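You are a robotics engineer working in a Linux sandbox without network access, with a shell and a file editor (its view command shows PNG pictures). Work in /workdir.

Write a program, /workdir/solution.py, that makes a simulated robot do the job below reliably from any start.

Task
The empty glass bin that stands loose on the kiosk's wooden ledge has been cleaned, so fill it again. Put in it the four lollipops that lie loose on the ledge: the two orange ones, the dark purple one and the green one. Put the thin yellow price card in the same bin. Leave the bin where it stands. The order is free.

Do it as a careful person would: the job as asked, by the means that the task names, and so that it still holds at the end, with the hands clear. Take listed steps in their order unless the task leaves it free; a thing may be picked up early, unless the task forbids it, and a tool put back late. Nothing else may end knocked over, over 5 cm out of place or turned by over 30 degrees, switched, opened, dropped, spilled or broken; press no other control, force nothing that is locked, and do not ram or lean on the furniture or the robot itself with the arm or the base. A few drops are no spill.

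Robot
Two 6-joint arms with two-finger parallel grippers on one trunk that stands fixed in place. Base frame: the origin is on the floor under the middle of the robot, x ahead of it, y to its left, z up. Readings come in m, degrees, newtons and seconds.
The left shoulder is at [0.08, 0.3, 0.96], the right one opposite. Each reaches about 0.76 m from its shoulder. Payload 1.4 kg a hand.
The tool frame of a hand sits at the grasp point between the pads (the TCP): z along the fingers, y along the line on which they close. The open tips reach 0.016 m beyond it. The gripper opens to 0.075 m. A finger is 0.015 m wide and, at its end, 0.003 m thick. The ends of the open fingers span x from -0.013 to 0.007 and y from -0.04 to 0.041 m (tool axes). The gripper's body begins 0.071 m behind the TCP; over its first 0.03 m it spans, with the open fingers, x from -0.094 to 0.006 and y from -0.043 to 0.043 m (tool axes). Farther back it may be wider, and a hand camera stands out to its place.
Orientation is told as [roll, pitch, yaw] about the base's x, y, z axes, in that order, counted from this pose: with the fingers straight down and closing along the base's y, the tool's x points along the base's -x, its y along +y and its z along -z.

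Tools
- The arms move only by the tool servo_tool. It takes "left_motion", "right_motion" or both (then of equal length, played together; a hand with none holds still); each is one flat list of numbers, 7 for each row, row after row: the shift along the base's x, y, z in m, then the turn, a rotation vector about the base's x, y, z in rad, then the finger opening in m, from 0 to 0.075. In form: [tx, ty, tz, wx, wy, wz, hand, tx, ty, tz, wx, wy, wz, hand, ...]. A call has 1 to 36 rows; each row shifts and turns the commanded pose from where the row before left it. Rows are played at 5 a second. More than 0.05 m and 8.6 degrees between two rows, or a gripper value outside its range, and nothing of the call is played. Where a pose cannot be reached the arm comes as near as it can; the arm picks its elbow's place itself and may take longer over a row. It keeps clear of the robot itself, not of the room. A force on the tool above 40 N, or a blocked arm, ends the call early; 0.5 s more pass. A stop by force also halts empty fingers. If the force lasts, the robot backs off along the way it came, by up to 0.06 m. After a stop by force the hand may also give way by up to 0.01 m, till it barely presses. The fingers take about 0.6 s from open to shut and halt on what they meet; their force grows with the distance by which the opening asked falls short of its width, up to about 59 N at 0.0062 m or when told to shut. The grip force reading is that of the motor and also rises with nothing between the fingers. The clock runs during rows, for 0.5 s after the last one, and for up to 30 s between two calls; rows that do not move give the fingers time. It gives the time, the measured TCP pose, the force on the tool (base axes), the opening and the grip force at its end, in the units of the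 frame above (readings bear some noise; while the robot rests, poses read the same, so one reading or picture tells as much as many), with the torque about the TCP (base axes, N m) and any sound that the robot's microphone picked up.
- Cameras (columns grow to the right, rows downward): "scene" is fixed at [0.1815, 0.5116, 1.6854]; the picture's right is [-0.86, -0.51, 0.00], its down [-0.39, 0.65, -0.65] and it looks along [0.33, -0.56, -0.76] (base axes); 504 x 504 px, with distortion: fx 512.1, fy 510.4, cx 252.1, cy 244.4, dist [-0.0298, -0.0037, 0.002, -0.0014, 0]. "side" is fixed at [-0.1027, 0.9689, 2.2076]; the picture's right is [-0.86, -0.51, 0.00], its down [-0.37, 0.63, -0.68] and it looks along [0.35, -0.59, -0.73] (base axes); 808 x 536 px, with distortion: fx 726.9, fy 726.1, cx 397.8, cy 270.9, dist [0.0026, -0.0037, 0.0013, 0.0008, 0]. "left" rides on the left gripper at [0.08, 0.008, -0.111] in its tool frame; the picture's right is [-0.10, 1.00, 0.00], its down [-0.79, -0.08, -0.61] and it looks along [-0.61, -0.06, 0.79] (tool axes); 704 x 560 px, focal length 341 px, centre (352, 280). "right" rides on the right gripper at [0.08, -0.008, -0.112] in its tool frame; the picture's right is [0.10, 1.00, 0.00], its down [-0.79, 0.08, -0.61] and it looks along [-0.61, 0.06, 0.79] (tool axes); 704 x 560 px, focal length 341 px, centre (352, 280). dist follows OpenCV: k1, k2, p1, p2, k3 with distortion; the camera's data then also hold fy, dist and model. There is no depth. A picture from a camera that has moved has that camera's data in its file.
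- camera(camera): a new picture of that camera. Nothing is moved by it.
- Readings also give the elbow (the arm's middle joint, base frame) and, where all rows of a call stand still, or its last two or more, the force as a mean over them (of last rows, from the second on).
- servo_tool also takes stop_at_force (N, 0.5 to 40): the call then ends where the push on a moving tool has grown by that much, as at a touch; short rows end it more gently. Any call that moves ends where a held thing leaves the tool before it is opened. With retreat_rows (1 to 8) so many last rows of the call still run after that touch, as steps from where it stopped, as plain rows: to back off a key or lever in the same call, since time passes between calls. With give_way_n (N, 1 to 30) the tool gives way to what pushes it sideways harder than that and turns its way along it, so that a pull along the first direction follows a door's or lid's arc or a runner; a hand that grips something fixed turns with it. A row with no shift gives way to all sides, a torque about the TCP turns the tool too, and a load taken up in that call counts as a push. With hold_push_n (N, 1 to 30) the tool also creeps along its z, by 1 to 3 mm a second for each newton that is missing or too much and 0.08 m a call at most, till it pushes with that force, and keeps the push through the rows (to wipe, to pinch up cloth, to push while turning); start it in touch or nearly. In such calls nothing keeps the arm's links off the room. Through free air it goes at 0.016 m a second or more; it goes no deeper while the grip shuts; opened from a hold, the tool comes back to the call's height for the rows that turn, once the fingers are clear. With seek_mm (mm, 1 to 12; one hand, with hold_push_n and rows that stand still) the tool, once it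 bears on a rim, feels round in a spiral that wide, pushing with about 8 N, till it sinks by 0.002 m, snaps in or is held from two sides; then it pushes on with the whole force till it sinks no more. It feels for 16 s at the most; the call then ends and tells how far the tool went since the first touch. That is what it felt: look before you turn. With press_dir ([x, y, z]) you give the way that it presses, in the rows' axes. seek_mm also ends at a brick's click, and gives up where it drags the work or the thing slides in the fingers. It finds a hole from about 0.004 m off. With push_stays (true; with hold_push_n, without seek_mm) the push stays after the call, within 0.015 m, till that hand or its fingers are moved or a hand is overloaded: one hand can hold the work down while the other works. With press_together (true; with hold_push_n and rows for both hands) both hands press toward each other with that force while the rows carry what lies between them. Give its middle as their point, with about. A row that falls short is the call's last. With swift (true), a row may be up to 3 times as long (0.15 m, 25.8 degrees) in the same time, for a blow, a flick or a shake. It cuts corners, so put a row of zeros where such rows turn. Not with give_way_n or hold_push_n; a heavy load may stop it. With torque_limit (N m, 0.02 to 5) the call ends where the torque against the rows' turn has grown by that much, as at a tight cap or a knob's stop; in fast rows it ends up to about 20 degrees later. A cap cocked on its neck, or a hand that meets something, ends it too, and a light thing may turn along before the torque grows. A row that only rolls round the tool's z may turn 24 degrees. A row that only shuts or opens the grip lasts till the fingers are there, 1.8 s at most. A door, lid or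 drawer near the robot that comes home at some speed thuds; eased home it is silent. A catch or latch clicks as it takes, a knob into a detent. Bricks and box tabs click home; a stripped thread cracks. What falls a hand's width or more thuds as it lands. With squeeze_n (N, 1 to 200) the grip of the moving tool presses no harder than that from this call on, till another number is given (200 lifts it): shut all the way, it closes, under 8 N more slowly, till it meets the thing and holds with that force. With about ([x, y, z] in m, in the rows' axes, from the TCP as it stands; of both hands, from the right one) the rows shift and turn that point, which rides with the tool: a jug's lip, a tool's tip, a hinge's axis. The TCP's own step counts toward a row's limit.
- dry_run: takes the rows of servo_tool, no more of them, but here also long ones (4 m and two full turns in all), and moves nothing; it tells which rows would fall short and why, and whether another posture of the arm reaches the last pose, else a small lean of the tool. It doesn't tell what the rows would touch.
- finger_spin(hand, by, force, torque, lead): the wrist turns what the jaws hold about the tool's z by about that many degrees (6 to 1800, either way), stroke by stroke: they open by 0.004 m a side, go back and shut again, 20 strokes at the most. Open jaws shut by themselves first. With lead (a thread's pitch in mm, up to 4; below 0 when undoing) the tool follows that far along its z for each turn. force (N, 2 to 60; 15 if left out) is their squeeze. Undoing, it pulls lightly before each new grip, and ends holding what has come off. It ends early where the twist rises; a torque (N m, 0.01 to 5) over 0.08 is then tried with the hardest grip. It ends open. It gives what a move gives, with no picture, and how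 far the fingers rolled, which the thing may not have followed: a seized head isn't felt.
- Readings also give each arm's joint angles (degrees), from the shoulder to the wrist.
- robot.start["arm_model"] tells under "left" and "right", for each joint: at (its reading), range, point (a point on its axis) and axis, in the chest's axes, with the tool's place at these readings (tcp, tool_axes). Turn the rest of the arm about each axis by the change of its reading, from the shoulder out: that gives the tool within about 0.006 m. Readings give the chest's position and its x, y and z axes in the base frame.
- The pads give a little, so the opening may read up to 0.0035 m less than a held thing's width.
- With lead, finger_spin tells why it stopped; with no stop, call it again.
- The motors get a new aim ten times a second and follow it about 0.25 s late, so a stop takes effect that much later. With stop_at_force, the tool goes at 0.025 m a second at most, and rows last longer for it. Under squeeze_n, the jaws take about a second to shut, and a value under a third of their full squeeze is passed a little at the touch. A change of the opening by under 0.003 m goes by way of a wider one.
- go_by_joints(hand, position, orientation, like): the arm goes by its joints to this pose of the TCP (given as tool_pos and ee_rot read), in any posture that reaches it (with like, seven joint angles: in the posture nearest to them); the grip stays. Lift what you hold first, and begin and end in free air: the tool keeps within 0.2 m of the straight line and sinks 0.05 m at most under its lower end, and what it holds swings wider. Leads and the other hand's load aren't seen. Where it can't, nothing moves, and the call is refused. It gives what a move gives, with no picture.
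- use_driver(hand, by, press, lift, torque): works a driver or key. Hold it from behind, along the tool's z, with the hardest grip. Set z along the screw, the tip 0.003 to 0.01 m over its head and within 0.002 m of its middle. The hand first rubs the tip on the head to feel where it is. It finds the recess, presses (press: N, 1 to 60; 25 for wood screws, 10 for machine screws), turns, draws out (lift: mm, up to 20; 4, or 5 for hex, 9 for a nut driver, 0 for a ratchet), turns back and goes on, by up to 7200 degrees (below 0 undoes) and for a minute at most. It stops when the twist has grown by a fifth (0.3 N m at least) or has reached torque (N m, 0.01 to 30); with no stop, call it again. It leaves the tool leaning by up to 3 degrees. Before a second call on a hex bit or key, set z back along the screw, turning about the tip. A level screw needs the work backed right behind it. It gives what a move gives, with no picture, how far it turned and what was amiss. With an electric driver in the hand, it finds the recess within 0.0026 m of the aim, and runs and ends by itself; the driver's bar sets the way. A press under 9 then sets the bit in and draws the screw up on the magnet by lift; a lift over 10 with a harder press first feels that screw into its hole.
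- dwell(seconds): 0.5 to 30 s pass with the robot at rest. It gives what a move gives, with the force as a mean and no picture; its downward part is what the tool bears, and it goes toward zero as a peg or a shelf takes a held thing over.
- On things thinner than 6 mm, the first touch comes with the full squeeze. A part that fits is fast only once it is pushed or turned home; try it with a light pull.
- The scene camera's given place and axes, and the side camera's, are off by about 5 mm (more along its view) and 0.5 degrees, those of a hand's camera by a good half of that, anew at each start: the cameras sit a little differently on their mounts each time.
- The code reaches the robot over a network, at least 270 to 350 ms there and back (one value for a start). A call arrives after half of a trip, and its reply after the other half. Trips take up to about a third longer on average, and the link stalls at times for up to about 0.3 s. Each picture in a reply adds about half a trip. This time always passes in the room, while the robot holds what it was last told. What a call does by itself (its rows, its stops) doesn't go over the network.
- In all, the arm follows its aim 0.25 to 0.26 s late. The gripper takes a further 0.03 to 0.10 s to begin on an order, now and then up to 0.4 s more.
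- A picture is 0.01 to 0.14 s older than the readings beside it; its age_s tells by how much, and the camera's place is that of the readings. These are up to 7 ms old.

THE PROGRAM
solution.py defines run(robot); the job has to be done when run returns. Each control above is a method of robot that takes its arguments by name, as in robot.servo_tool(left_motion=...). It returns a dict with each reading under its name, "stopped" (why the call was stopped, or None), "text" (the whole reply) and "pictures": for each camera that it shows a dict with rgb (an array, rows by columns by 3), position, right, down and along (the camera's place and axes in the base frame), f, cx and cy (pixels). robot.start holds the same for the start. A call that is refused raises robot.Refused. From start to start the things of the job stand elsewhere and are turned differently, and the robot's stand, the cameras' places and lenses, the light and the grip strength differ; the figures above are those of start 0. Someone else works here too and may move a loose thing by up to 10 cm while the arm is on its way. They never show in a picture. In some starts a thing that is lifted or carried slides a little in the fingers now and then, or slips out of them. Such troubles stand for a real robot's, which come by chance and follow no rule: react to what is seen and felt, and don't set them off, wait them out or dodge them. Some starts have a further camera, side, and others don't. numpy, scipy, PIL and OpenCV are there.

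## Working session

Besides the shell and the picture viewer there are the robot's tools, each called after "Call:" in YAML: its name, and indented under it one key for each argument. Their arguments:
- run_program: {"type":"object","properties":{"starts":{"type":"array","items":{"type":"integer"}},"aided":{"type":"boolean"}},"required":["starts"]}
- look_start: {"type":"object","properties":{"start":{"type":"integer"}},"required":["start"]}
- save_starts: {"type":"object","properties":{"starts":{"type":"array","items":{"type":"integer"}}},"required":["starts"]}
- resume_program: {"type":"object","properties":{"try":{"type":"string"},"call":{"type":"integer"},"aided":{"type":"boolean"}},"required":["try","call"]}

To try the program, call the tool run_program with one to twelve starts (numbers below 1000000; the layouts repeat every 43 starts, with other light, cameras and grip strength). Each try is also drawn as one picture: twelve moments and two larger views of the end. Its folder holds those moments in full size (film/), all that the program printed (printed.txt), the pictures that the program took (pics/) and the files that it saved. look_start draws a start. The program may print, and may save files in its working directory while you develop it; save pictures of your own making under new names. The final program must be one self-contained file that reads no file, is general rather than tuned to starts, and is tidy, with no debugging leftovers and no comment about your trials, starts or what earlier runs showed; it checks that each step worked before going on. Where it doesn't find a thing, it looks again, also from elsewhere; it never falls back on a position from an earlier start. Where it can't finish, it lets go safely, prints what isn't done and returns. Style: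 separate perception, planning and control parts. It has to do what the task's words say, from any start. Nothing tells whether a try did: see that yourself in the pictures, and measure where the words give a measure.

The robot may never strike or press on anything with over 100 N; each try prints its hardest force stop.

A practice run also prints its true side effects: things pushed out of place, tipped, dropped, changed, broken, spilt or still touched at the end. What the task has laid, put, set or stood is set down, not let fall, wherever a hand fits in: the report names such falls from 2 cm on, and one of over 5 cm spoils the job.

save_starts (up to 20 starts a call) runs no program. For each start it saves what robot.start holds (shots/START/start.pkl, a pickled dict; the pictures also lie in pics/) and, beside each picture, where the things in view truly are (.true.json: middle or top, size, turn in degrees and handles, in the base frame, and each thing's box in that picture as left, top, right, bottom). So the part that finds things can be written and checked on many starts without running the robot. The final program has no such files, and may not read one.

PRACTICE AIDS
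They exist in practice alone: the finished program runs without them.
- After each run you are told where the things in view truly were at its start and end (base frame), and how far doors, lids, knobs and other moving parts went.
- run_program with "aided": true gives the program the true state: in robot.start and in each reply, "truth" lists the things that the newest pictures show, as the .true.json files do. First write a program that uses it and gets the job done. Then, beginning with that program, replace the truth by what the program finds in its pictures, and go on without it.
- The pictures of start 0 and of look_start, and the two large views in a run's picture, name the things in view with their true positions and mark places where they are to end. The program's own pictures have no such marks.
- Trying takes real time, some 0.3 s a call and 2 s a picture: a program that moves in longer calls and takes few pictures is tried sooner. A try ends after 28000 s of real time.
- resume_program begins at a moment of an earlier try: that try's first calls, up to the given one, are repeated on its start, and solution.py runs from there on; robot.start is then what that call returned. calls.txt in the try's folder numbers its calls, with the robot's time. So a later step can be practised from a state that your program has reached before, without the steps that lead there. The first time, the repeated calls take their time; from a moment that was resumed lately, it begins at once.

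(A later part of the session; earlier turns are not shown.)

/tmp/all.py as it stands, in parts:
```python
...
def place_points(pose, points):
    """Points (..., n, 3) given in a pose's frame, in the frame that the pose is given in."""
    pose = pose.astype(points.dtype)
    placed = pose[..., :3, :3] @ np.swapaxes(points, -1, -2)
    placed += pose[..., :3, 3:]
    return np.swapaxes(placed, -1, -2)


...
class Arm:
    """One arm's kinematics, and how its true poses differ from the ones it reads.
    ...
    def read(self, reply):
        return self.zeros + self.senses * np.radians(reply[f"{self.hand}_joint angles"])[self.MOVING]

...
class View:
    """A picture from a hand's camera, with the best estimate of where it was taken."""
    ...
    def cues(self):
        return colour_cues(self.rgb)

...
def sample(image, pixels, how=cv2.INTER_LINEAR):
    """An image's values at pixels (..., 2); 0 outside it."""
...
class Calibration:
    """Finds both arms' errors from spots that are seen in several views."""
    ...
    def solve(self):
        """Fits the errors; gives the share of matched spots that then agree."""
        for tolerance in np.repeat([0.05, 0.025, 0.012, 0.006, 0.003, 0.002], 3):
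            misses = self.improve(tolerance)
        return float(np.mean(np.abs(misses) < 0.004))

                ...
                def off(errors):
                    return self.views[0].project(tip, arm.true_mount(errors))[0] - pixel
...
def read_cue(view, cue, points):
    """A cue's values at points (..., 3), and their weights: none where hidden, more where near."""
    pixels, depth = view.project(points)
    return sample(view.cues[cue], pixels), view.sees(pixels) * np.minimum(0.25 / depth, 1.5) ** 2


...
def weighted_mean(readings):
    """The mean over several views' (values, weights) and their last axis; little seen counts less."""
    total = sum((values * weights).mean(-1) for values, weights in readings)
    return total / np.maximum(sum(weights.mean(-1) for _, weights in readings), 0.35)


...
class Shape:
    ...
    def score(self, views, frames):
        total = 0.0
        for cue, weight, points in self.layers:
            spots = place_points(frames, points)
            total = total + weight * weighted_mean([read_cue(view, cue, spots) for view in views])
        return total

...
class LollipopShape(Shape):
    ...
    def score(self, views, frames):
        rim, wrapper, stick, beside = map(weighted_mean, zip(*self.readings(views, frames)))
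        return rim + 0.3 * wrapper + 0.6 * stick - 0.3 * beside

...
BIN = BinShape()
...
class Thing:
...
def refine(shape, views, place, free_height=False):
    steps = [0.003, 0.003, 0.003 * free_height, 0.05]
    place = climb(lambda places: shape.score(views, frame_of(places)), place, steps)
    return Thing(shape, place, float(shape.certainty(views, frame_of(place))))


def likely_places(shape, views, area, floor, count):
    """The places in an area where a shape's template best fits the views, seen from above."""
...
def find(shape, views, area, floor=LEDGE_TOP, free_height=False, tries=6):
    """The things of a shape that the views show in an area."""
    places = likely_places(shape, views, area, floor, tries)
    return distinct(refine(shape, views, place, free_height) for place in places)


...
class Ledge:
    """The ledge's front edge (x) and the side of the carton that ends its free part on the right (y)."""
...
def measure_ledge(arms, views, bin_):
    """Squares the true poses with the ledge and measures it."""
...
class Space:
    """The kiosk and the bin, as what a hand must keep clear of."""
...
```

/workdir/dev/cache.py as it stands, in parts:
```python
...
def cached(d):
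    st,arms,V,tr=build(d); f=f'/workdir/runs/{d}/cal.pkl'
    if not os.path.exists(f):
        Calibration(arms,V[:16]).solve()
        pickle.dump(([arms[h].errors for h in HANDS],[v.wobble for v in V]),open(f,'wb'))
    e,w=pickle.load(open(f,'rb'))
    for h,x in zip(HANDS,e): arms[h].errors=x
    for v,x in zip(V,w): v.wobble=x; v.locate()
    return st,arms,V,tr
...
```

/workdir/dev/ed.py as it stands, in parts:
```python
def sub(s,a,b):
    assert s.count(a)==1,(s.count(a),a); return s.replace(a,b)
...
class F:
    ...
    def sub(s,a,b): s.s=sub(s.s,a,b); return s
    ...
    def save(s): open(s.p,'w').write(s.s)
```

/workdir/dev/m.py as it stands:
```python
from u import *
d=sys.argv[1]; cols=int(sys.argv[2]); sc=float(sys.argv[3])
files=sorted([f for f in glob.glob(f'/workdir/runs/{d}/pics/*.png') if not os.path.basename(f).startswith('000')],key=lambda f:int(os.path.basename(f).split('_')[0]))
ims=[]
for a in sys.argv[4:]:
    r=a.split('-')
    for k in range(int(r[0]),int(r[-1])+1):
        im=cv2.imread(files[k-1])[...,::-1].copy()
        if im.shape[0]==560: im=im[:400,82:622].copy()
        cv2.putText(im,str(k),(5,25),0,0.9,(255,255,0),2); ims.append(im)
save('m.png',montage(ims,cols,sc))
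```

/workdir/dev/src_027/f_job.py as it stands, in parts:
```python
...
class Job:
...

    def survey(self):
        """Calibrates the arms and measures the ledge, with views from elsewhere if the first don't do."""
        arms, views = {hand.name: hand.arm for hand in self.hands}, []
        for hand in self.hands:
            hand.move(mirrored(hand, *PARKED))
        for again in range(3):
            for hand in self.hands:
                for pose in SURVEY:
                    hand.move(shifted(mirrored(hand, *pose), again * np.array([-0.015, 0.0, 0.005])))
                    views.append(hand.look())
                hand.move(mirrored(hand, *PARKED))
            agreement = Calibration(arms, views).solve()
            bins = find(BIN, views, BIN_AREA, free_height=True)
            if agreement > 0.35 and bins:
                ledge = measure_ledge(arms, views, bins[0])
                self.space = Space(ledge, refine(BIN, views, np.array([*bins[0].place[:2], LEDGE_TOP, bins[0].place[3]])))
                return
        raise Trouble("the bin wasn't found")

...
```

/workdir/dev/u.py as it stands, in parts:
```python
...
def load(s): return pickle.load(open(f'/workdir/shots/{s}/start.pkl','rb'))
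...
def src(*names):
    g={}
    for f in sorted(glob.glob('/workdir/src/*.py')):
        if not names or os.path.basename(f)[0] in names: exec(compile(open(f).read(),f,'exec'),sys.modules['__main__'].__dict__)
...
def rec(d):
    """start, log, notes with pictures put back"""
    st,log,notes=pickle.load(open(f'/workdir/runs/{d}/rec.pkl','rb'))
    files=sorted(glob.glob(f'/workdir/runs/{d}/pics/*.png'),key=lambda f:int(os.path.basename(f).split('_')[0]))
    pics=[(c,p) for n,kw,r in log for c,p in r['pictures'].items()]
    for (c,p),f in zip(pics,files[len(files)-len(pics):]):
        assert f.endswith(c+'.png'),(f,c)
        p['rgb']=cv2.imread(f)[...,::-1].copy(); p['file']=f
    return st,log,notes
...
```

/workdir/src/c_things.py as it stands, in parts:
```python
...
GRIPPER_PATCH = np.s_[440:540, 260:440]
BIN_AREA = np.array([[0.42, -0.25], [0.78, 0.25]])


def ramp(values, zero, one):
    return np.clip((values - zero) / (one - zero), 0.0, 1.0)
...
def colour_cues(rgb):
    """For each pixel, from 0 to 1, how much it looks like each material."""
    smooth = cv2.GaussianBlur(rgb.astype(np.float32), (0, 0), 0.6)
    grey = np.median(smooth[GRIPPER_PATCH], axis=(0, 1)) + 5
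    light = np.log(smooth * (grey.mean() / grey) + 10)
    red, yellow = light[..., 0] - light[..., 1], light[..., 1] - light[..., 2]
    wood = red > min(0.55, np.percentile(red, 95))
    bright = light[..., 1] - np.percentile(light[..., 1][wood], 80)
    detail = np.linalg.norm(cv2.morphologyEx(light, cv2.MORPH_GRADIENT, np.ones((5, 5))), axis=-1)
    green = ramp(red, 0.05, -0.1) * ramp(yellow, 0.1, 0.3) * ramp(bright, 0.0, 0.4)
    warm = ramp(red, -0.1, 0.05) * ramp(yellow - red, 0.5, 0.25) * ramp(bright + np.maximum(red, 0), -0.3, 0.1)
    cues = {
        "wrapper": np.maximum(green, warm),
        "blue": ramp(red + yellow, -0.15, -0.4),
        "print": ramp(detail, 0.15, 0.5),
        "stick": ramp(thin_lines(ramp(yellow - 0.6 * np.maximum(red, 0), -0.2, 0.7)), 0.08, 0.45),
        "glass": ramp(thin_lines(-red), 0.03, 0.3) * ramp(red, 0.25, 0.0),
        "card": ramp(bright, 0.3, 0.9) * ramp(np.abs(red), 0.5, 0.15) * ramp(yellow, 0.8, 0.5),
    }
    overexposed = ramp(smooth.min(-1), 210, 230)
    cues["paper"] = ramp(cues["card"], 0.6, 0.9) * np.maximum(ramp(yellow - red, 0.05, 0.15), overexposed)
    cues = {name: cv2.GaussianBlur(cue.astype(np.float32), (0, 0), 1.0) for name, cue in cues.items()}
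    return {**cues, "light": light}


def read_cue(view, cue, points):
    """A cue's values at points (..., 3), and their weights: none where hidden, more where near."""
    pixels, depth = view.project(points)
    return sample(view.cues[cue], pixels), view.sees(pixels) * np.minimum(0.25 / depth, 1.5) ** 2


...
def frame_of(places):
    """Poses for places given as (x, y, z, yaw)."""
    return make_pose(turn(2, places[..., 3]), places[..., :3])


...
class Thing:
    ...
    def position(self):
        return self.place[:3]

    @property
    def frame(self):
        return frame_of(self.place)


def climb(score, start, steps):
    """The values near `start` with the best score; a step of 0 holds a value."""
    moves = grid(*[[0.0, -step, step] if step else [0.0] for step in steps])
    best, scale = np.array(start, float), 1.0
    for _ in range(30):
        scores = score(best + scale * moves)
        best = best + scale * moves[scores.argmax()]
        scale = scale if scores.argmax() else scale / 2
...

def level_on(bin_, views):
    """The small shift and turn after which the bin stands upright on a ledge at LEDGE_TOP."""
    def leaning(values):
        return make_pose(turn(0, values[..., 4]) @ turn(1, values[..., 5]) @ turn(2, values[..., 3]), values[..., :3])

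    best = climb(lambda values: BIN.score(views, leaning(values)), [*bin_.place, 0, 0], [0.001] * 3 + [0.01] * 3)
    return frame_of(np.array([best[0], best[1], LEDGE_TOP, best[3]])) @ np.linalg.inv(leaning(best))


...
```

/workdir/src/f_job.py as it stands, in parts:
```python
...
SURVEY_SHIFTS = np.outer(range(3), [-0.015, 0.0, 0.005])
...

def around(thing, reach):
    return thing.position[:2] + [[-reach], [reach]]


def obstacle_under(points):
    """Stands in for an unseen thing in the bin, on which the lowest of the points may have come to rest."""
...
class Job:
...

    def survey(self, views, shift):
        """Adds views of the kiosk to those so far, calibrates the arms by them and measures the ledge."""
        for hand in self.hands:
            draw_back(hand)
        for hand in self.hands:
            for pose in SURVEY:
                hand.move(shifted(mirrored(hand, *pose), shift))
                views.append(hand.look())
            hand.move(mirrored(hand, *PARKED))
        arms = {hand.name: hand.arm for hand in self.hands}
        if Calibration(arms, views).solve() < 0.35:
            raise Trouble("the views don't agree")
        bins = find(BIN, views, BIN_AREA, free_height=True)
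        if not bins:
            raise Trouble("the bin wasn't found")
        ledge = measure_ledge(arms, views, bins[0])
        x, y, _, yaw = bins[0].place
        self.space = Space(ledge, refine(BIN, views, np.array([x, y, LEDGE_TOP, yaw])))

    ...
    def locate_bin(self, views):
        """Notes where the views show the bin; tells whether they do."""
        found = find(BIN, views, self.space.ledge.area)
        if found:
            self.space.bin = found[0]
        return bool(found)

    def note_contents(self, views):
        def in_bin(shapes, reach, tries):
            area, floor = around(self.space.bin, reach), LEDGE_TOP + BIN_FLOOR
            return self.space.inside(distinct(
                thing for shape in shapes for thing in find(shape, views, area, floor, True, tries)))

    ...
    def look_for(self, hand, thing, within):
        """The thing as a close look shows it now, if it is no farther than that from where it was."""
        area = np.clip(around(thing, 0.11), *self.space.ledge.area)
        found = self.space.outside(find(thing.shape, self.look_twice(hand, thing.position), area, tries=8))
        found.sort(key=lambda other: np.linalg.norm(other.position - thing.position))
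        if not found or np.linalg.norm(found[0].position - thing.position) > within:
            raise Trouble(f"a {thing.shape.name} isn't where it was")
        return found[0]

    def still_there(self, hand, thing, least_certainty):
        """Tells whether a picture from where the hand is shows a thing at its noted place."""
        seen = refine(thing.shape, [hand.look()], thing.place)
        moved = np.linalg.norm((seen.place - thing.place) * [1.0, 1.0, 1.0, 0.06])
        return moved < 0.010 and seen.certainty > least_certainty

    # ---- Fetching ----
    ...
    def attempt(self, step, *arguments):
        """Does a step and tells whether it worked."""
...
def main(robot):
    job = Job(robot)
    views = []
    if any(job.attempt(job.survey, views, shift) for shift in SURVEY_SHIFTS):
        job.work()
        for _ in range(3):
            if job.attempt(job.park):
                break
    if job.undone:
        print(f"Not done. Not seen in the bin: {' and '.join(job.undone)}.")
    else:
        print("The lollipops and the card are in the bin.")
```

View /workdir/runs/033_start335/film.png

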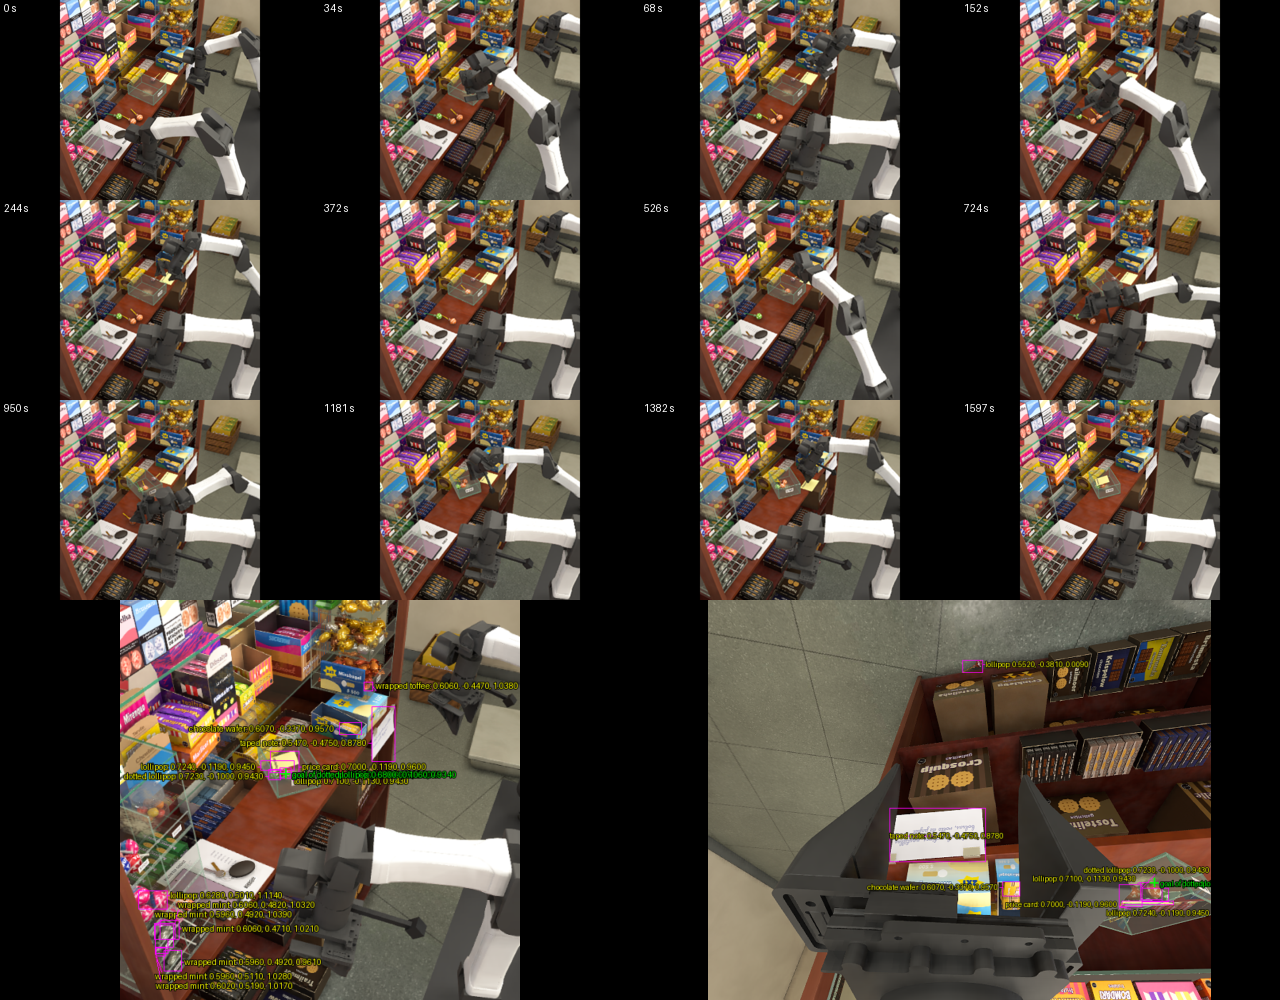

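```bash
cd /workdir/dev; python - <<'E'
from u import *
d='033_start335'
calls=[l.split() for l in open(f'/workdir/runs/{d}/calls.txt')]
cam=[(int(c[0]),float(c[1])) for c in calls if c[3]=='camera']
files=sorted([f for f in glob.glob(f'/workdir/runs/{d}/pics/*.png') if not os.path.basename(f).startswith('000')],key=lambda f:int(os.path.basename(f).split('_')[0]))
print(len(cam),len(files))
for k,(f,c) in enumerate(zip(files,cam),1):
    if 28<k<80:
        j=json.load(open(f[:-4]+'.json')); print(k,c,os.path.basename(f),j['position'],np.round(j['along'],2))
E
python m.py 033_start335 6 0.39 29-58
```

```text
138 138
29 (95, 278.4) 122_right.png [0.4225, 0.1017, 1.1492] [ 0.73 -0.36 -0.57]
30 (98, 288.4) 125_right.png [0.5265, -0.0448, 1.1608] [-0.22  0.73 -0.65]
31 (106, 308.6) 134_right.png [0.4322, 0.1091, 0.9611] [0.97 0.05 0.23]
32 (116, 331.4) 146_right.png [0.4427, -0.0525, 1.0455] [ 1.   -0.02 -0.07]
33 (125, 351.6) 156_right.png [0.5014, -0.0308, 1.1518] [ 0.53 -0.56 -0.63]
34 (128, 361.9) 159_right.png [0.5672, -0.1918, 1.1531] [-0.1  0.7 -0.7]
35 (132, 380.6) 164_left.png [0.5522, 0.238, 1.1534] [-0.13 -0.64 -0.75]
36 (135, 390.8) 167_left.png [0.5078, 0.0948, 1.1368] [ 0.33  0.65 -0.68]
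37 (140, 405.7) 173_left.png [0.5199, 0.2767, 0.9757] [ 0.56 -0.83 -0.01]
38 (147, 423.3) 181_left.png [0.4685, 0.0212, 1.0149] [ 0.83 -0.56  0.06]
39 (150, 430.6) 184_left.png [0.6073, 0.1746, 1.1029] [-0.29 -0.88 -0.37]
40 (153, 438.4) 187_left.png [0.4412, 0.1003, 1.0918] [ 0.89 -0.4  -0.2 ]
41 (158, 452.5) 193_left.png [0.5822, -0.0857, 1.0268] [-0.01 -1.    0.  ]
42 (162, 459.1) 197_left.png [0.6186, 0.0139, 1.1121] [-0.39 -0.82 -0.41]
43 (165, 467.3) 200_left.png [0.4324, -0.0268, 1.0574] [ 0.82 -0.57 -0.01]
44 (168, 476.4) 204_left.png [0.6155, 0.024, 1.1181] [-0.3  -0.81 -0.5 ]
45 (171, 484.8) 207_left.png [0.4394, -0.0227, 1.0562] [ 0.87 -0.49 -0.01]
46 (174, 493.3) 210_left.png [0.603, -0.0086, 1.1073] [-0.42 -0.81 -0.42]
47 (177, 502.4) 214_left.png [0.4177, -0.0405, 1.0562] [ 0.79 -0.62 -0.  ]
48 (181, 512.2) 218_left.png [0.5819, -0.0867, 1.0109] [ 0.   -1.   -0.02]
49 (185, 519.4) 222_left.png [0.6192, 0.0139, 1.1085] [-0.38 -0.83 -0.41]
50 (188, 528.8) 226_left.png [0.437, -0.0261, 1.0594] [ 0.82 -0.58 -0.02]
51 (191, 537.4) 229_left.png [0.6139, 0.027, 1.1233] [-0.29 -0.81 -0.5 ]
52 (194, 545.6) 232_left.png [0.4406, -0.0236, 1.0585] [ 0.87 -0.49 -0.02]
53 (197, 554.1) 235_left.png [0.6044, -0.0105, 1.112] [-0.42 -0.8  -0.42]
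54 (200, 562.7) 239_left.png [0.4178, -0.0415, 1.0408] [ 0.79 -0.62 -0.01]
55 (210, 592.8) 250_right.png [0.5436, -0.1138, 1.1509] [ 0.41 -0.65 -0.64]
56 (213, 602.9) 253_right.png [0.565, -0.2705, 1.1518] [ 0.05  0.71 -0.71]
57 (221, 623.2) 262_right.png [0.5124, -0.0837, 0.9509] [ 0.88 -0.42  0.22]
58 (232, 651.5) 274_right.png [0.4548, 0.1191, 1.1346] [ 0.83 -0.32 -0.47]
59 (235, 661.6) 277_right.png [0.5779, -0.0552, 1.1477] [-0.12  0.82 -0.55]
60 (243, 681.0) 285_right.png [0.5159, 0.124, 0.9356] [0.92 0.14 0.36]
61 (247, 690.5) 290_right.png [0.4528, 0.118, 1.1317] [ 0.82 -0.32 -0.47]
62 (250, 700.5) 293_right.png [0.5672, -0.0502, 1.157] [-0.07  0.83 -0.55]
63 (256, 717.3) 299_right.png [0.5037, 0.1161, 0.9448] [0.93 0.12 0.36]
64 (263, 736.1) 307_right.png [0.4851, -0.2228, 1.0479] [ 0.97 -0.21 -0.09]
65 (266, 742.1) 310_right.png [0.4639, -0.1967, 1.1615] [ 0.66 -0.64 -0.39]
66 (269, 751.5) 313_right.png [0.5297, -0.4036, 1.176] [ 0.18  0.73 -0.66]
67 (272, 762.3) 316_right.png [0.5129, -0.1342, 1.1916] [ 0.34 -0.77 -0.54]
68 (275, 773.6) 320_right.png [0.5374, -0.3515, 1.1826] [ 0.24  0.67 -0.7 ]
69 (286, 801.3) 331_right.png [0.5237, -0.0446, 1.1467] [ 0.51 -0.6  -0.61]
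70 (290, 813.8) 336_right.png [0.5775, -0.2191, 1.1619] [-0.03  0.73 -0.68]
71 (294, 831.7) 340_left.png [0.5704, 0.3169, 1.1504] [ 0.12 -0.67 -0.73]
72 (297, 836.5) 343_left.png [0.5847, 0.2551, 1.1483] [-0.03 -0.69 -0.72]
73 (300, 841.2) 346_left.png [0.585, 0.1913, 1.146] [-0.08 -0.71 -0.7 ]
74 (303, 851.1) 349_left.png [0.5072, 0.0226, 1.1346] [ 0.6   0.54 -0.59]
75 (306, 856.7) 353_left.png [0.5285, 0.0892, 1.1327] [ 0.47  0.62 -0.63]
76 (309, 861.4) 356_left.png [0.5418, 0.1596, 1.1336] [ 0.38  0.69 -0.62]
77 (313, 873.5) 360_right.png [0.5501, -0.1499, 1.142] [ 0.36 -0.67 -0.65]
78 (316, 878.2) 363_right.png [0.5345, -0.0745, 1.1526] [ 0.48 -0.62 -0.63]
79 (319, 882.9) 366_right.png [0.5074, -0.0052, 1.1447] [ 0.6  -0.54 -0.59]
```

View /workdir/v/m.png

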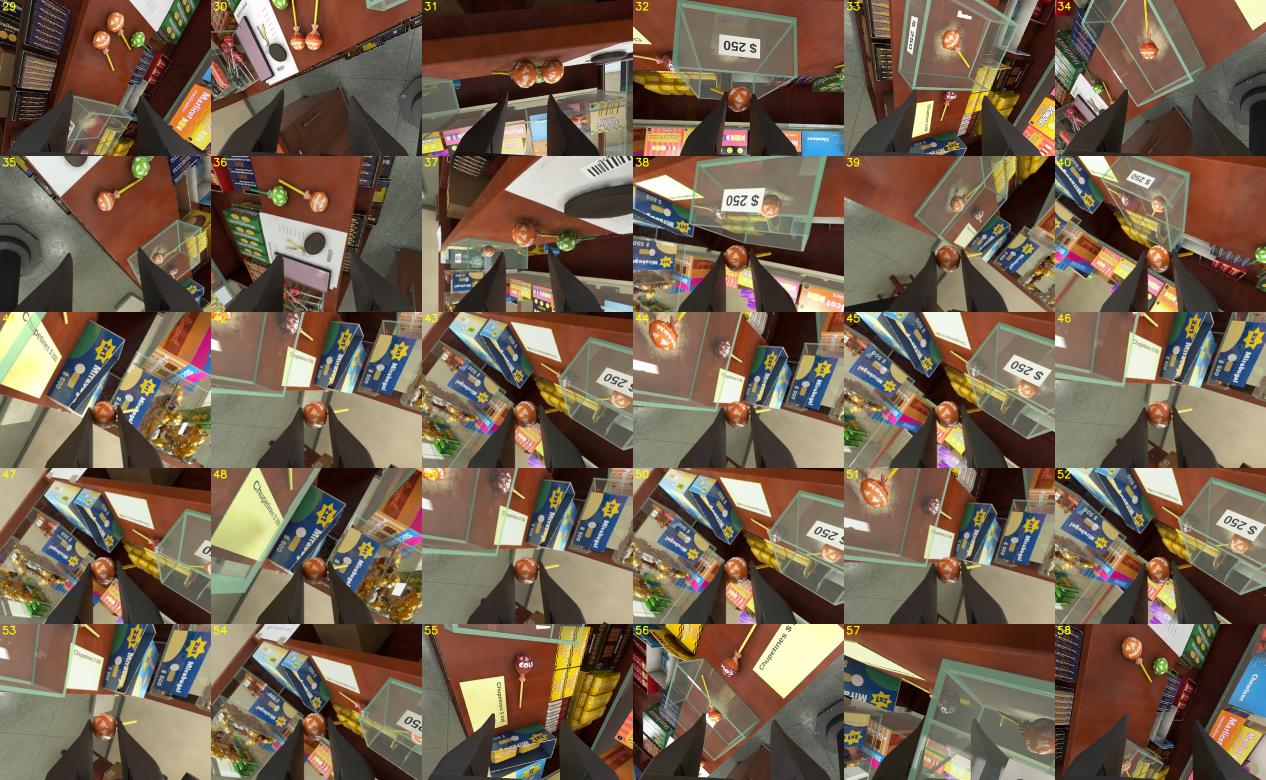

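Call:
save_starts:
  starts: [335,306,329]

```text
shots/335: start.pkl, pics/000_scene.true.json, pics/000_right.true.json, pics/000_left.true.json, pics/000_side.true.json
shots/306: start.pkl, pics/000_scene.true.json, pics/000_right.true.json, pics/000_left.true.json, pics/000_side.true.json
shots/329: start.pkl, pics/000_scene.true.json, pics/000_right.true.json, pics/000_left.true.json, pics/000_side.true.json
```

```bash
cd /workdir/dev; cat > off.py <<'E'
"""offline rebuild of a run's views from its pictures"""
from u import *
import sys,importlib
open('/tmp/all.py','w').write(''.join(open(f).read() for f in sorted(glob.glob('/workdir/src/*.py'))))
sys.path.insert(0,'/tmp'); import all as S
np.set_printoptions(precision=3,suppress=True,linewidth=200)
class Run:
    def __init__(s,d):
        s.d=d; n=int(d.split('start')[1])
        s.files=sorted([f for f in glob.glob(f'/workdir/runs/{d}/pics/*.png') if not os.path.basename(f).startswith('000')],key=lambda f:int(os.path.basename(f).split('_')[0]))
        p=f'/workdir/runs/{d}/rec.pkl'
        st=pickle.load(open(p,'rb'))[0] if os.path.exists(p) else load(n)
        s.arms={h:S.Arm(st,h) for h in S.HANDS}
        c=f'/workdir/runs/{d}/cal.pkl'
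        if not os.path.exists(c):
            vs=[s.view(k) for k in range(1,17)]
            S.Calibration(s.arms,vs).solve(); b=S.find(S.BIN,vs,S.BIN_AREA,free_height=True)[0]
            l=S.measure_ledge(s.arms,vs,b); b=S.refine(S.BIN,vs,np.array([*b.place[:2],S.LEDGE_TOP,b.place[3]]))
            pickle.dump(({h:(a.errors,a.levelling) for h,a in s.arms.items()},(l.front,l.right_end),b.place),open(c,'wb'))
        cal,l,b=pickle.load(open(c,'rb'))
        for h in cal: s.arms[h].errors,s.arms[h].levelling=cal[h]
        s.ledge=S.Ledge(*l); s.bin=S.Thing(S.BIN,b,1.0); s.space=S.Space(s.ledge,s.bin)
    def view(s,k,opening=0.075):
        f=s.files[k-1 if k>0 else k]; j=json.load(open(f[:-4]+'.json')); j['rgb']=cv2.imread(f)[...,::-1]
        return S.View(j,s.arms['left' if 'left' in os.path.basename(f) else 'right'],opening)
E
OMP_NUM_THREADS=1 python - <<'E'
from off import *
r=Run('033_start335'); print(r.ledge,r.bin.place)
def show(ks,o):
    vs=[r.view(k,o) for k in ks]
    c=[S.refine(S.BIN,vs,p) for p in S.likely_places(S.BIN,vs,r.ledge.area,S.LEDGE_TOP,6)]
    t=S.refine(S.BIN,vs,r.bin.place)
    rim=S.place_points(t.frame,S.BIN.RIM).reshape(4,-1,3)
    print(ks,'at old',t.place,'%.2f'%t.certainty,'sides',S.weighted_mean([S.read_cue(v,'glass',rim) for v in vs]),'seen',sum(S.read_cue(v,'glass',rim)[1].mean(-1) for v in vs))
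    for x in sorted(c,key=lambda x:-x.certainty)[:3]:
        rim=S.place_points(x.frame,S.BIN.RIM).reshape(4,-1,3)
        print('     ',x.place,'%.2f'%x.certainty,'score %.2f'%S.BIN.score(vs,x.frame),S.weighted_mean([S.read_cue(v,'glass',rim) for v in vs]),'seen',sum(S.read_cue(v,'glass',rim)[1].mean(-1) for v in vs))
    print('      old score %.2f'%S.BIN.score(vs,t.frame))
show([32],.029);show([33,34],.075);show([38],.029);show([39,40],.029);show([42,43],.029)
E
cat /workdir/runs/02[4-7]*/dbg.txt | grep "find bin" | awk '{n=$5; c=($6=="next")?0:$(NF-2); gsub(";","",c); print n, c, $NF}' | python -c "
import sys,numpy as np
a=np.array([list(map(float,l.split())) for l in sys.stdin])
for n in np.unique(a[:,0]):
    b=a[a[:,0]==n]; print(n,len(b),'best',np.percentile(b[:,1],[0,1,3,10,50]).round(2),'next',np.percentile(b[:,2],[50,90,97,99,100]).round(2))
"; cat /workdir/runs/02[4-7]*/dbg.txt | grep "find bin" | grep ";.*;" | cut -c1-200 | head -20
```

```text
Ledge(front=np.float64(0.5497500000000002), right_end=np.float64(-0.29800000000000015)) [ 0.642 -0.068  0.93   3.011]
[32] at old [ 0.646 -0.07   0.93   3.005] 0.38 sides [0.073 0.614 0.756 0.454] seen [0.557 2.25  1.212 1.646]
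      [ 0.646 -0.07   0.93   3.005] 0.38 score 0.51 [0.073 0.614 0.756 0.454] seen [0.557 2.25  1.212 1.646]
      [0.661 0.045 0.93  3.005] 0.30 score 0.54 [0.    0.8   0.085 0.857] seen [0.557 2.025 1.08  1.217]
      [0.644 0.068 0.93  1.446] 0.28 score 0.54 [0.827 0.    0.    0.919] seen [1.685 0.668 0.91  1.35 ]
      old score 0.51
[33, 34] at old [ 0.643 -0.069  0.93   3.017] 0.57 sides [0.402 0.647 0.66  0.74 ] seen [1.786 3.36  2.368 2.686]
      [ 0.643 -0.069  0.93   3.017] 0.57 score 0.53 [0.402 0.647 0.661 0.743] seen [1.786 3.359 2.368 2.686]
      [0.698 0.113 0.93  2.836] 0.27 score 0.44 [0.498 0.088 0.229 0.759] seen [0.823 0.26  0.546 0.802]
      [0.728 0.134 0.93  1.34 ] 0.26 score 0.39 [0.704 0.237 0.351 0.196] seen [0.896 0.474 0.726 0.585]
      old score 0.53
[38] at old [ 0.64  -0.071  0.93   3.017] 0.07 sides [0.051 0.033 0.459 0.132] seen [0.916 2.25  1.902 1.454]
      [ 0.554 -0.209  0.93   2.238] 0.42 score 0.50 [0.424 0.668 0.707 0.176] seen [0.904 1.35  1.503 0.55 ]
      [ 0.663 -0.199  0.93   1.041] 0.33 score 0.33 [0.635 0.655 0.074 0.279] seen [0.831 0.854 0.555 1.278]
      [ 0.648 -0.224  0.93   2.244] 0.32 score 0.35 [0.383 0.492 0.087 0.864] seen [0.508 1.485 0.748 1.008]
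      old score 0.31
[39, 40] at old [ 0.645 -0.07   0.93   3.036] 0.34 sides [0.404 0.763 0.436 0.179] seen [1.508 2.522 2.356 1.438]
      [ 0.627 -0.295  0.93   2.157] 0.38 score 0.37 [0.576 0.316 0.595 0.255] seen [0.639 1.021 0.837 0.797]
      [ 0.648 -0.293  0.93   1.876] 0.38 score 0.33 [0.592 0.39  0.406 0.347] seen [0.627 1.092 0.757 0.936]
      [ 0.645 -0.07   0.93   3.036] 0.34 score 0.54 [0.404 0.764 0.436 0.179] seen [1.508 2.522 2.356 1.438]
      old score 0.54
[42, 43] at old [ 0.65  -0.074  0.93   3.036] 0.30 sides [0.097 0.367 0.616 0.449] seen [0.813 4.028 1.549 2.751]
      [ 0.606 -0.296  0.93   2.356] 0.26 score 0.24 [0.402 0.32  0.442 0.066] seen [1.01  2.113 1.619 1.227]
      [ 0.648 -0.075  0.93   3.054] 0.26 score 0.39 [0.069 0.33  0.502 0.387] seen [0.822 4.245 1.567 2.733]
      [ 0.602 -0.181  0.93   1.234] 0.23 score 0.22 [0.294 0.254 0.134 0.334] seen [1.85  3.32  1.813 3.373]
      old score 0.39
2.0 271 best [0.   0.38 0.39 0.43 0.67] next [0.28 0.36 0.37 0.38 0.38]
12.0 106 best [0.42 0.43 0.5  0.53 0.62] next [0.   0.24 0.28 0.28 0.29]
16.0 46 best [0.45 0.45 0.46 0.48 0.56] next [0.15 0.22 0.23 0.23 0.23]
[c135 p37] find bin 2 [0.629 0.032 0.93  0.031] 0.73; [0.692 0.172 0.93  0.779] 0.42; next 0.24
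[c120 p34] find bin 2 [0.644 0.046 0.93  1.515] 0.66; [0.691 0.2   0.93  1.508] 0.42; next 0.12
[c150 p40] find bin 2 [0.644 0.046 0.93  1.509] 0.62; [0.737 0.21  0.93  1.434] 0.45; next 0.32
[c196 p49] find bin 2 [0.643 0.045 0.93  1.509] 0.55; [0.696 0.228 0.93  1.583] 0.42; next 0.00
[c225 p55] find bin 2 [0.644 0.046 0.93  1.509] 0.61; [0.716 0.222 0.93  1.969] 0.44; next 0.34
[c297 p70] find bin 2 [ 0.613  0.072  0.93  -0.006] 0.67; [0.738 0.221 0.93  1.496] 0.39; next 0.29
[c121 p34] find bin 2 [ 0.625  0.008  0.93  -0.038] 0.73; [0.686 0.142 0.93  1.559] 0.49; next 0.32
[c152 p40] find bin 2 [ 0.626  0.007  0.93  -0.031] 0.74; [0.686 0.142 0.93  1.571] 0.54; next 0.30
[c218 p52] find bin 2 [ 0.625  0.007  0.93  -0.038] 0.71; [0.725 0.138 0.93  1.484] 0.39; next 0.28
[c152 p40] find bin 2 [ 0.646 -0.068  0.93   3.011] 0.59; [0.708 0.109 0.93  2.83 ] 0.38; next 0.20
[c201 p49] find bin 2 [ 0.646 -0.068  0.93   3.011] 0.58; [0.704 0.116 0.93  2.818] 0.38; next 0.22
[c114 p34] find bin 2 [0.578 0.009 0.93  1.502] 0.58; [0.584 0.089 0.93  1.502] 0.51; next 0.24
[c152 p40] find bin 2 [0.628 0.001 0.93  2.824] 0.59; [0.713 0.176 0.93  1.739] 0.40; next 0.29
[c168 p42] find bin 2 [0.629 0.005 0.93  2.824] 0.52; [0.718 0.168 0.93  1.889] 0.43; next 0.26
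[c119 p34] find bin 2 [0.585 0.021 0.93  2.886] 0.80; [0.602 0.156 0.93  1.309] 0.40; next 0.31
[c150 p40] find bin 2 [0.584 0.021 0.93  2.886] 0.79; [0.614 0.153 0.93  1.315] 0.49; next 0.37
[c186 p46] find bin 2 [0.585 0.021 0.93  2.886] 0.79; [0.601 0.156 0.93  1.309] 0.39; next 0.26
[c152 p40] find bin 2 [0.644 0.044 0.93  1.509] 0.69; [0.736 0.209 0.93  1.471] 0.41; next 0.29
[c123 p34] find bin 2 [ 0.603 -0.021  0.93   0.019] 0.74; [0.721 0.121 0.93  1.409] 0.39; next 0.32
[c170 p43] find bin 2 [ 0.604 -0.021  0.93   0.019] 0.69; [0.721 0.121 0.93  1.428] 0.39; next 0.31
```

```bash
cd /workdir/dev; python - <<'E'
import pickle,glob,numpy as np,collections
n=0; C=collections.Counter()
for f in sorted(glob.glob('/workdir/runs/*/rec.pkl')):
    try: st,log,notes=pickle.load(open(f,'rb'))
    except Exception: continue
    if 'truth' not in st or len(log)<150: continue
    n+=1; last=None; out=[]
    for k,(name,kw,r) in enumerate([(None,None,st)]+log):
        for t in r.get('truth',[]):
            if t['name'].endswith('250 glass bin'):
                c=np.array(t.get('top',t.get('centre')))[:2]
                if last is not None and np.linalg.norm(c-last[0])>0.008: out.append((k,last[0].tolist(),last[1],c.tolist(),t.get('yaw')))
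                last=(c,t.get('yaw'))
    if out: print(f.split('/')[3],out[:3])
print(n)
E
cat t25.py | head -30; OMP_NUM_THREADS=1 python t25.py 02 2>&1 | cut -c1-200 | tail -40
```

```text
008_start1 [(158, [0.568, 0.011], 90.0, [0.577, 0.011], 93.0)]
008_start37 [(182, [0.524, -0.045], 175.0, [0.535, -0.047], -180.0)]
017_start65 [(156, [0.644, 0.045], 176.0, [0.658, 0.046], 172.0)]
017_start94 [(155, [0.634, -0.002], 72.0, [0.639, 0.104], 59.0)]
63
from st8 import *
import glob,os
for d in sorted(os.path.basename(x) for p in sys.argv[1:] for x in glob.glob(f'/workdir/runs/{p}*')):
    try: st,log,notes=pickle.load(open(f'/workdir/runs/{d}/rec.pkl','rb'))
    except Exception: continue
    out=[]; prev=None; known={}
    for i,(n,kw,r) in enumerate(log):
        T=things(r.get('truth',[])); tcp=[np.array(r[h+'_tool_pos']) for h in HANDS if h+'_tool_pos' in r]
        op=[r[h+'_opening'] for h in HANDS if h+'_opening' in r]
        cur={'card':[np.array(T['card']['centre'])] if 'card' in T else [],'bin':[np.array(T['bin']['top'])] if 'bin' in T else [],'lol':[np.array(t['centre']) for t in T['lol']]}
        for k,ps in cur.items():
            for p in ps:
                old=known.setdefault(k,[])
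                if old and min(np.linalg.norm(p-o) for o in old)>0.012 and p[2]<0.9405 and tcp and (k!='card' or 'hold_push_n' not in kw) and i>0 and (k!='lol' or len(old)>=4):
                    out.append('%s c%d %s d%d tcp%d;'%(k,i+1,(p*1e3).round(),1e3*min(np.linalg.norm(p-o) for o in old),1e3*min(np.linalg.norm(p-t) for t in tcp)))
                if not old or min(np.linalg.norm(p-o) for o in old)>0.004: old.append(p)
        if r.get('stopped'): out.append('STOP c%d %s;'%(i+1,r['stopped'][:50]))
    print(d,*out)
024_start153
024_start154
024_start155
024_start160 card c227 [ 651. -153.  931.] d58 tcp75;
024_start162 card c226 [ 597. -104.  931.] d60 tcp68;
024_start163
025_start177
025_start180
025_start181
025_start184
025_start188
025_start194
025_start196
025_start197
025_start198
025_start200
025_start203
025_start206
026_start215
026_start216
026_start217
026_start218
026_start219
026_start221
026_start222
026_start224
026_start226
026_start65
026_start94 card c229 [ 649. -190.  931.] d61 tcp71;
026_start98
027_start134
027_start215
027_start218
027_start223
027_start237
027_start240
027_start243 card c257 [ 661. -248.  931.] d81 tcp88;
027_start246
027_start249 lol c172 [ 682. -203.  939.] d18 tcp61; STOP c172 stopped in row 5 (right hand): the held thing left;
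027_start65
```

```bash
cd /workdir; grep -n "c1[4-6][0-9] " runs/017_start94/dbg.txt | cut -c1-200 | head -24; OMP_NUM_THREADS=1 python dev/t25.py 00 01 020 021 022 023 024 2>&1 | awk 'NF>1' | cut -c1-220 | tail -30
```

```text
49:[c140 p50] release left 0.0506
50:[c140 p50] PRINT Setback: the way into the bin is blocked.
51:[c140 p50] PLAN left [ 0.669 -0.152  0.945  4.98 ] -25/75/-40 74.5 o0.038 -22/56/-24 12.7 [ 0.664 -0.151  0.954] [0.696 0.215 0.991]
52:[c140 p50] PLAN right [ 0.669 -0.152  0.945  4.98 ] -27/61/-17 7.4 o0.044 51/75/-60 76.6 [ 0.664 -0.15   0.951] [0.667 0.136 0.962]
53:[c146 p52] find lollipop 2 [ 0.669 -0.151  0.945  4.993] 0.83; next 0.32
54:[c146 p52] PLAN right [ 0.669 -0.151  0.945  4.993] -27/61/-16 6.6 o0.051 48/75/-60 75.0 [ 0.664 -0.149  0.951] [0.667 0.137 0.962]
55:[c152 p52] entered [ 1.1 -0.4 -1.3] [ 0.2 -0.3 -0.1] F [-4.7, -1.3, -0.6] lows [-1, 5, 3, 2, -1]
56:[c153 p52] grip right 0.0308 27.0
57:[c158 p54] find bin 2 [0.63  0.107 0.93  2.618] 0.47; next 0.37
58:[c158 p54] PUT 49/64/-4 11.8 [0.611 0.111 0.978]
59:[c159 p54] PRINT Trying again: the hand fell short of where it was sent.
60:[c163 p56] find bin 2 [0.632 0.108 0.93  2.605] 0.62; next 0.00
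61:[c163 p56] PUT 48/64/-4 12.0 [0.612 0.112 0.977]
Traceback (most recent call last):
  File "/workdir/dev/t25.py", line 1, in <module>
    from st8 import *
  File "/workdir/dev/st8.py", line 5, in <module>
    exec(open('p1.py').read().split('def att')[1].split("if __name__")[0].join(['def att','']))
FileNotFoundError: [Errno 2] No such file or directory: 'p1.py'
```

```bash
cd /workdir/dev; OMP_NUM_THREADS=1 python t25.py 00 01 020 021 022 023 024 2>&1 | awk 'NF>1' | cut -c1-200 | tail -30; ls -d ../runs/*/pics | wc -l; du -sh ../runs/027_start65/pics
```

```text
008_start37 card c160 [ 530. -194.  931.] d53 tcp60; card c166 [ 522. -175.  931.] d20 tcp49;
008_start4 lol c141 [585. 106. 939.] d51 tcp333; card c151 [ 485. -217.  931.] d20 tcp31;
008_start8 lol c137 [ 731. -170.  935.] d40 tcp61;
008_start9 card c169 [ 549. -171.  931.] d37 tcp38;
009_start5 card c19 [ 559. -172.  931.] d12 tcp21; card c26 [ 566. -184.  931.] d13 tcp18; bin c71 [590.  15. 934.] d12 tcp168;
010_start5 card c6 [ 557. -182.  931.] d12 tcp20; card c57 [ 639. -191.  931.] d12 tcp19;
015_start51 card c14 [ 570. -164.  931.] d25 tcp30; card c28 [ 543. -167.  931.] d27 tcp33; card c31 [ 467. -160.    1.] d933 tcp976;
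016_start51 card c16 [ 610. -162.  931.] d13 tcp39;
017_start65 bin c156 [658.  46. 934.] d17 tcp51;
017_start94 lol c79 [774. 214. 912.] d86 tcp129; bin c155 [639. 104. 934.] d106 tcp154;
017_start98 lol c99 [ 657. -141.  940.] d105 tcp248; STOP c99 stopped in row 7 (left hand): the held thing left ; lol c191 [746. 218. 931.] d21 tcp30;
023_start114 card c242 [ 650. -241.  931.] d68 tcp78;
024_start145 card c275 [ 510. -167.  940.] d12 tcp58; card c276 [ 473. -245.    3.] d930 tcp947;
024_start160 card c227 [ 651. -153.  931.] d58 tcp75;
024_start162 card c226 [ 597. -104.  931.] d60 tcp68;
47
50M	../runs/027_start65/pics
```

```bash
cd /workdir/dev; python - <<'E'
from ed import F
f=F('src/c_things.py')
f.sub('''BIN_AREA = np.array([[0.42, -0.25], [0.78, 0.25]])
''','''BIN_AREA = np.array([[0.42, -0.25], [0.78, 0.25]])
FARTHEST_MOVE = 0.11
CUE_STEP = np.float32(1e-4)
''')
f.sub('''    """For each pixel, from 0 to 1, how much it looks like each material."""''','''    """For each pixel, from 0 to 1, how much it looks like each material, and its light; kept in whole CUE_STEPs."""''')
f.sub('''    return {**cues, "light": light}
''','''    return {name: np.uint16(cue / CUE_STEP) for name, cue in {**cues, "light": light}.items()}
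''')
f.sub('return sample(view.cues[cue], pixels), view.sees','return sample(view.cues[cue], pixels) * CUE_STEP, view.sees')
f.sub('''    def frame(self):
        return frame_of(self.place)

''','''    def frame(self):
        return frame_of(self.place)

    def around(self, reach):
        return self.position[:2] + [[-reach], [reach]]

    def shift_from(self, other):
        """How far the thing is from another's place, with a turn counted by the way that its ends make."""
        return np.linalg.norm((self.place - other.place) * [1.0, 1.0, 1.0, 0.06])

''')
f.sub('''def level_on(bin_, views):''','''def find_bin_again(bin_, views, ledge):
    """The bin as new views show it, or None.

    Clutter can pass for glass, so it takes far clearer views to believe that the bin
    has been moved than to confirm the place where it stood.
    """
    stayed = refine(BIN, views, bin_.place)
    nearby = find(BIN, views, np.clip(bin_.around(FARTHEST_MOVE), *ledge.area))
    if nearby and nearby[0].certainty > max(CLEAR_BIN, stayed.certainty + 0.15):
        return nearby[0]
    if stayed.certainty > CLEAR_BIN:
        return stayed
    return bin_ if stayed.certainty > FAINT_BIN and stayed.shift_from(bin_) < 0.012 else None


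def level_on(bin_, views):''')
f.sub('''FARTHEST_MOVE = 0.11
''','''FAINT_BIN, CLEAR_BIN = 0.25, 0.48
FARTHEST_MOVE = 0.11
''')
f.save()
f=F('src/f_job.py')
f.sub('''def around(thing, reach):
    return thing.position[:2] + [[-reach], [reach]]


''','')
f.sub('area, floor = around(self.space.bin, reach),','area, floor = self.space.bin.around(reach),')
f.sub('np.clip(around(thing, 0.11), *self.space.ledge.area)','np.clip(thing.around(FARTHEST_MOVE), *self.space.ledge.area)')
f.sub('''        moved = np.linalg.norm((seen.place - thing.place) * [1.0, 1.0, 1.0, 0.06])
        return moved < 0.010 and seen.certainty > least_certainty
''','''        return seen.shift_from(thing) < 0.010 and seen.certainty > least_certainty
''')
f.sub('''        found = find(BIN, views, self.space.ledge.area)
        if found:
            self.space.bin = found[0]
        return bool(found)
''','''        found = find_bin_again(self.space.bin, views, self.space.ledge)
        self.space.bin = found or self.space.bin
        return found is not None
''')
f.sub('''    def survey(self, views, shift):
''','''    def survey(self):
        """Gets to know the arms and the ledge, with more views if the first don't do; tells whether it did."""
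        views = []
        return any(self.attempt(self.measure, views, shift) for shift in SURVEY_SHIFTS)

    def measure(self, views, shift):
''')
f.sub('''    views = []
    if any(job.attempt(job.survey, views, shift) for shift in SURVEY_SHIFTS):
''','''    if job.survey():
''')
f.save()
f=F('dev/off.py')
f.sub("else load(n)","else load(0)").save()
E
cat > b1.py <<'E'
from off import *
import resource
rng=np.random.default_rng(int(sys.argv[1])); out=[]
ds=sorted(os.path.basename(os.path.dirname(p)) for p in glob.glob('/workdir/runs/0*/pics') if len(os.listdir(p))>120)
for d in ds[int(sys.argv[1])::2]:
    r=Run(d); n=len(r.files) if d!='033_start335' else 55
    def aim(k):
        f=r.files[k-1]; j=json.load(open(f[:-4]+'.json')); v=r.view(k); s=v.tool[:3,:3]@S.LINE_OF_SIGHT
        return v.arm.hand, v.position+s*(0.93-v.position[2])/s[2], v.position[2]
    A={k:aim(k) for k in range(29,n+1)}
    tgt=np.maximum(r.bin.position,[r.ledge.front+0.0945,-9,0]); k=29
    while k<n:
        a,b=A[k],A[k+1]
        if a[0]==b[0] and max(np.linalg.norm(x[1]-tgt) for x in (a,b))<0.03 and min(a[2],b[2])>1.05:
            vs=[r.view(k+i,0.045) for i in (0,1)]
            st=S.refine(S.BIN,vs,r.bin.place); res=S.find_bin_again(r.bin,vs,r.ledge)
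            row=[d,k,st.certainty,st.shift_from(r.bin),None if res is None else res.shift_from(r.bin)]
            # a wrong old place
            ang=rng.uniform(0,2*np.pi); dist=rng.uniform(0.03,0.1); p=r.bin.place+[0.3*dist*np.cos(ang),dist*np.sign(np.sin(ang))*0.95,0,rng.uniform(-0.3,0.3)*(rng.random()<0.5)]
            w=S.Thing(S.BIN,p,1.0); res=S.find_bin_again(w,vs,r.ledge)
            row.append(None if res is None else float(np.linalg.norm(res.position-r.bin.position))); out.append(row); k+=2
        else: k+=1
pickle.dump(out,open(f'/tmp/b1_{sys.argv[1]}.pkl','wb')); print(resource.getrusage(0).ru_maxrss/1e3)
E
export OMP_NUM_THREADS=1; time (python b1.py 0 & python b1.py 1; wait); python - <<'E'
import pickle,numpy as np
o=sum((pickle.load(open(f'/tmp/b1_{i}.pkl','rb')) for i in (0,1)),[])
print(len(o),'cert',np.percentile([r[2] for r in o],[0,1,3,10,50]).round(2),'shift',np.percentile([r[3] for r in o],[50,90,99,100]).round(4))
print('none',[r[:4] for r in o if r[4] is None]); print('off',[r for r in o if r[4] and r[4]>0.008])
print('wrong prior: none',sum(r[5] is None for r in o),'right',sum(r[5] is not None and r[5]<0.01 for r in o),'wrong',[(r[0],r[1],round(r[2],2),round(r[5],3)) for r in o if r[5] and r[5]>=0.01])
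E
```

```text
379.508
353.516
239 cert [0.3  0.36 0.46 0.53 0.67] shift [0.0017 0.0032 0.0063 0.0069]
none []
off []
wrong prior: none 10 right 229 wrong []
real	4m27.911s
user	7m50.739s
sys	0m20.965s
```

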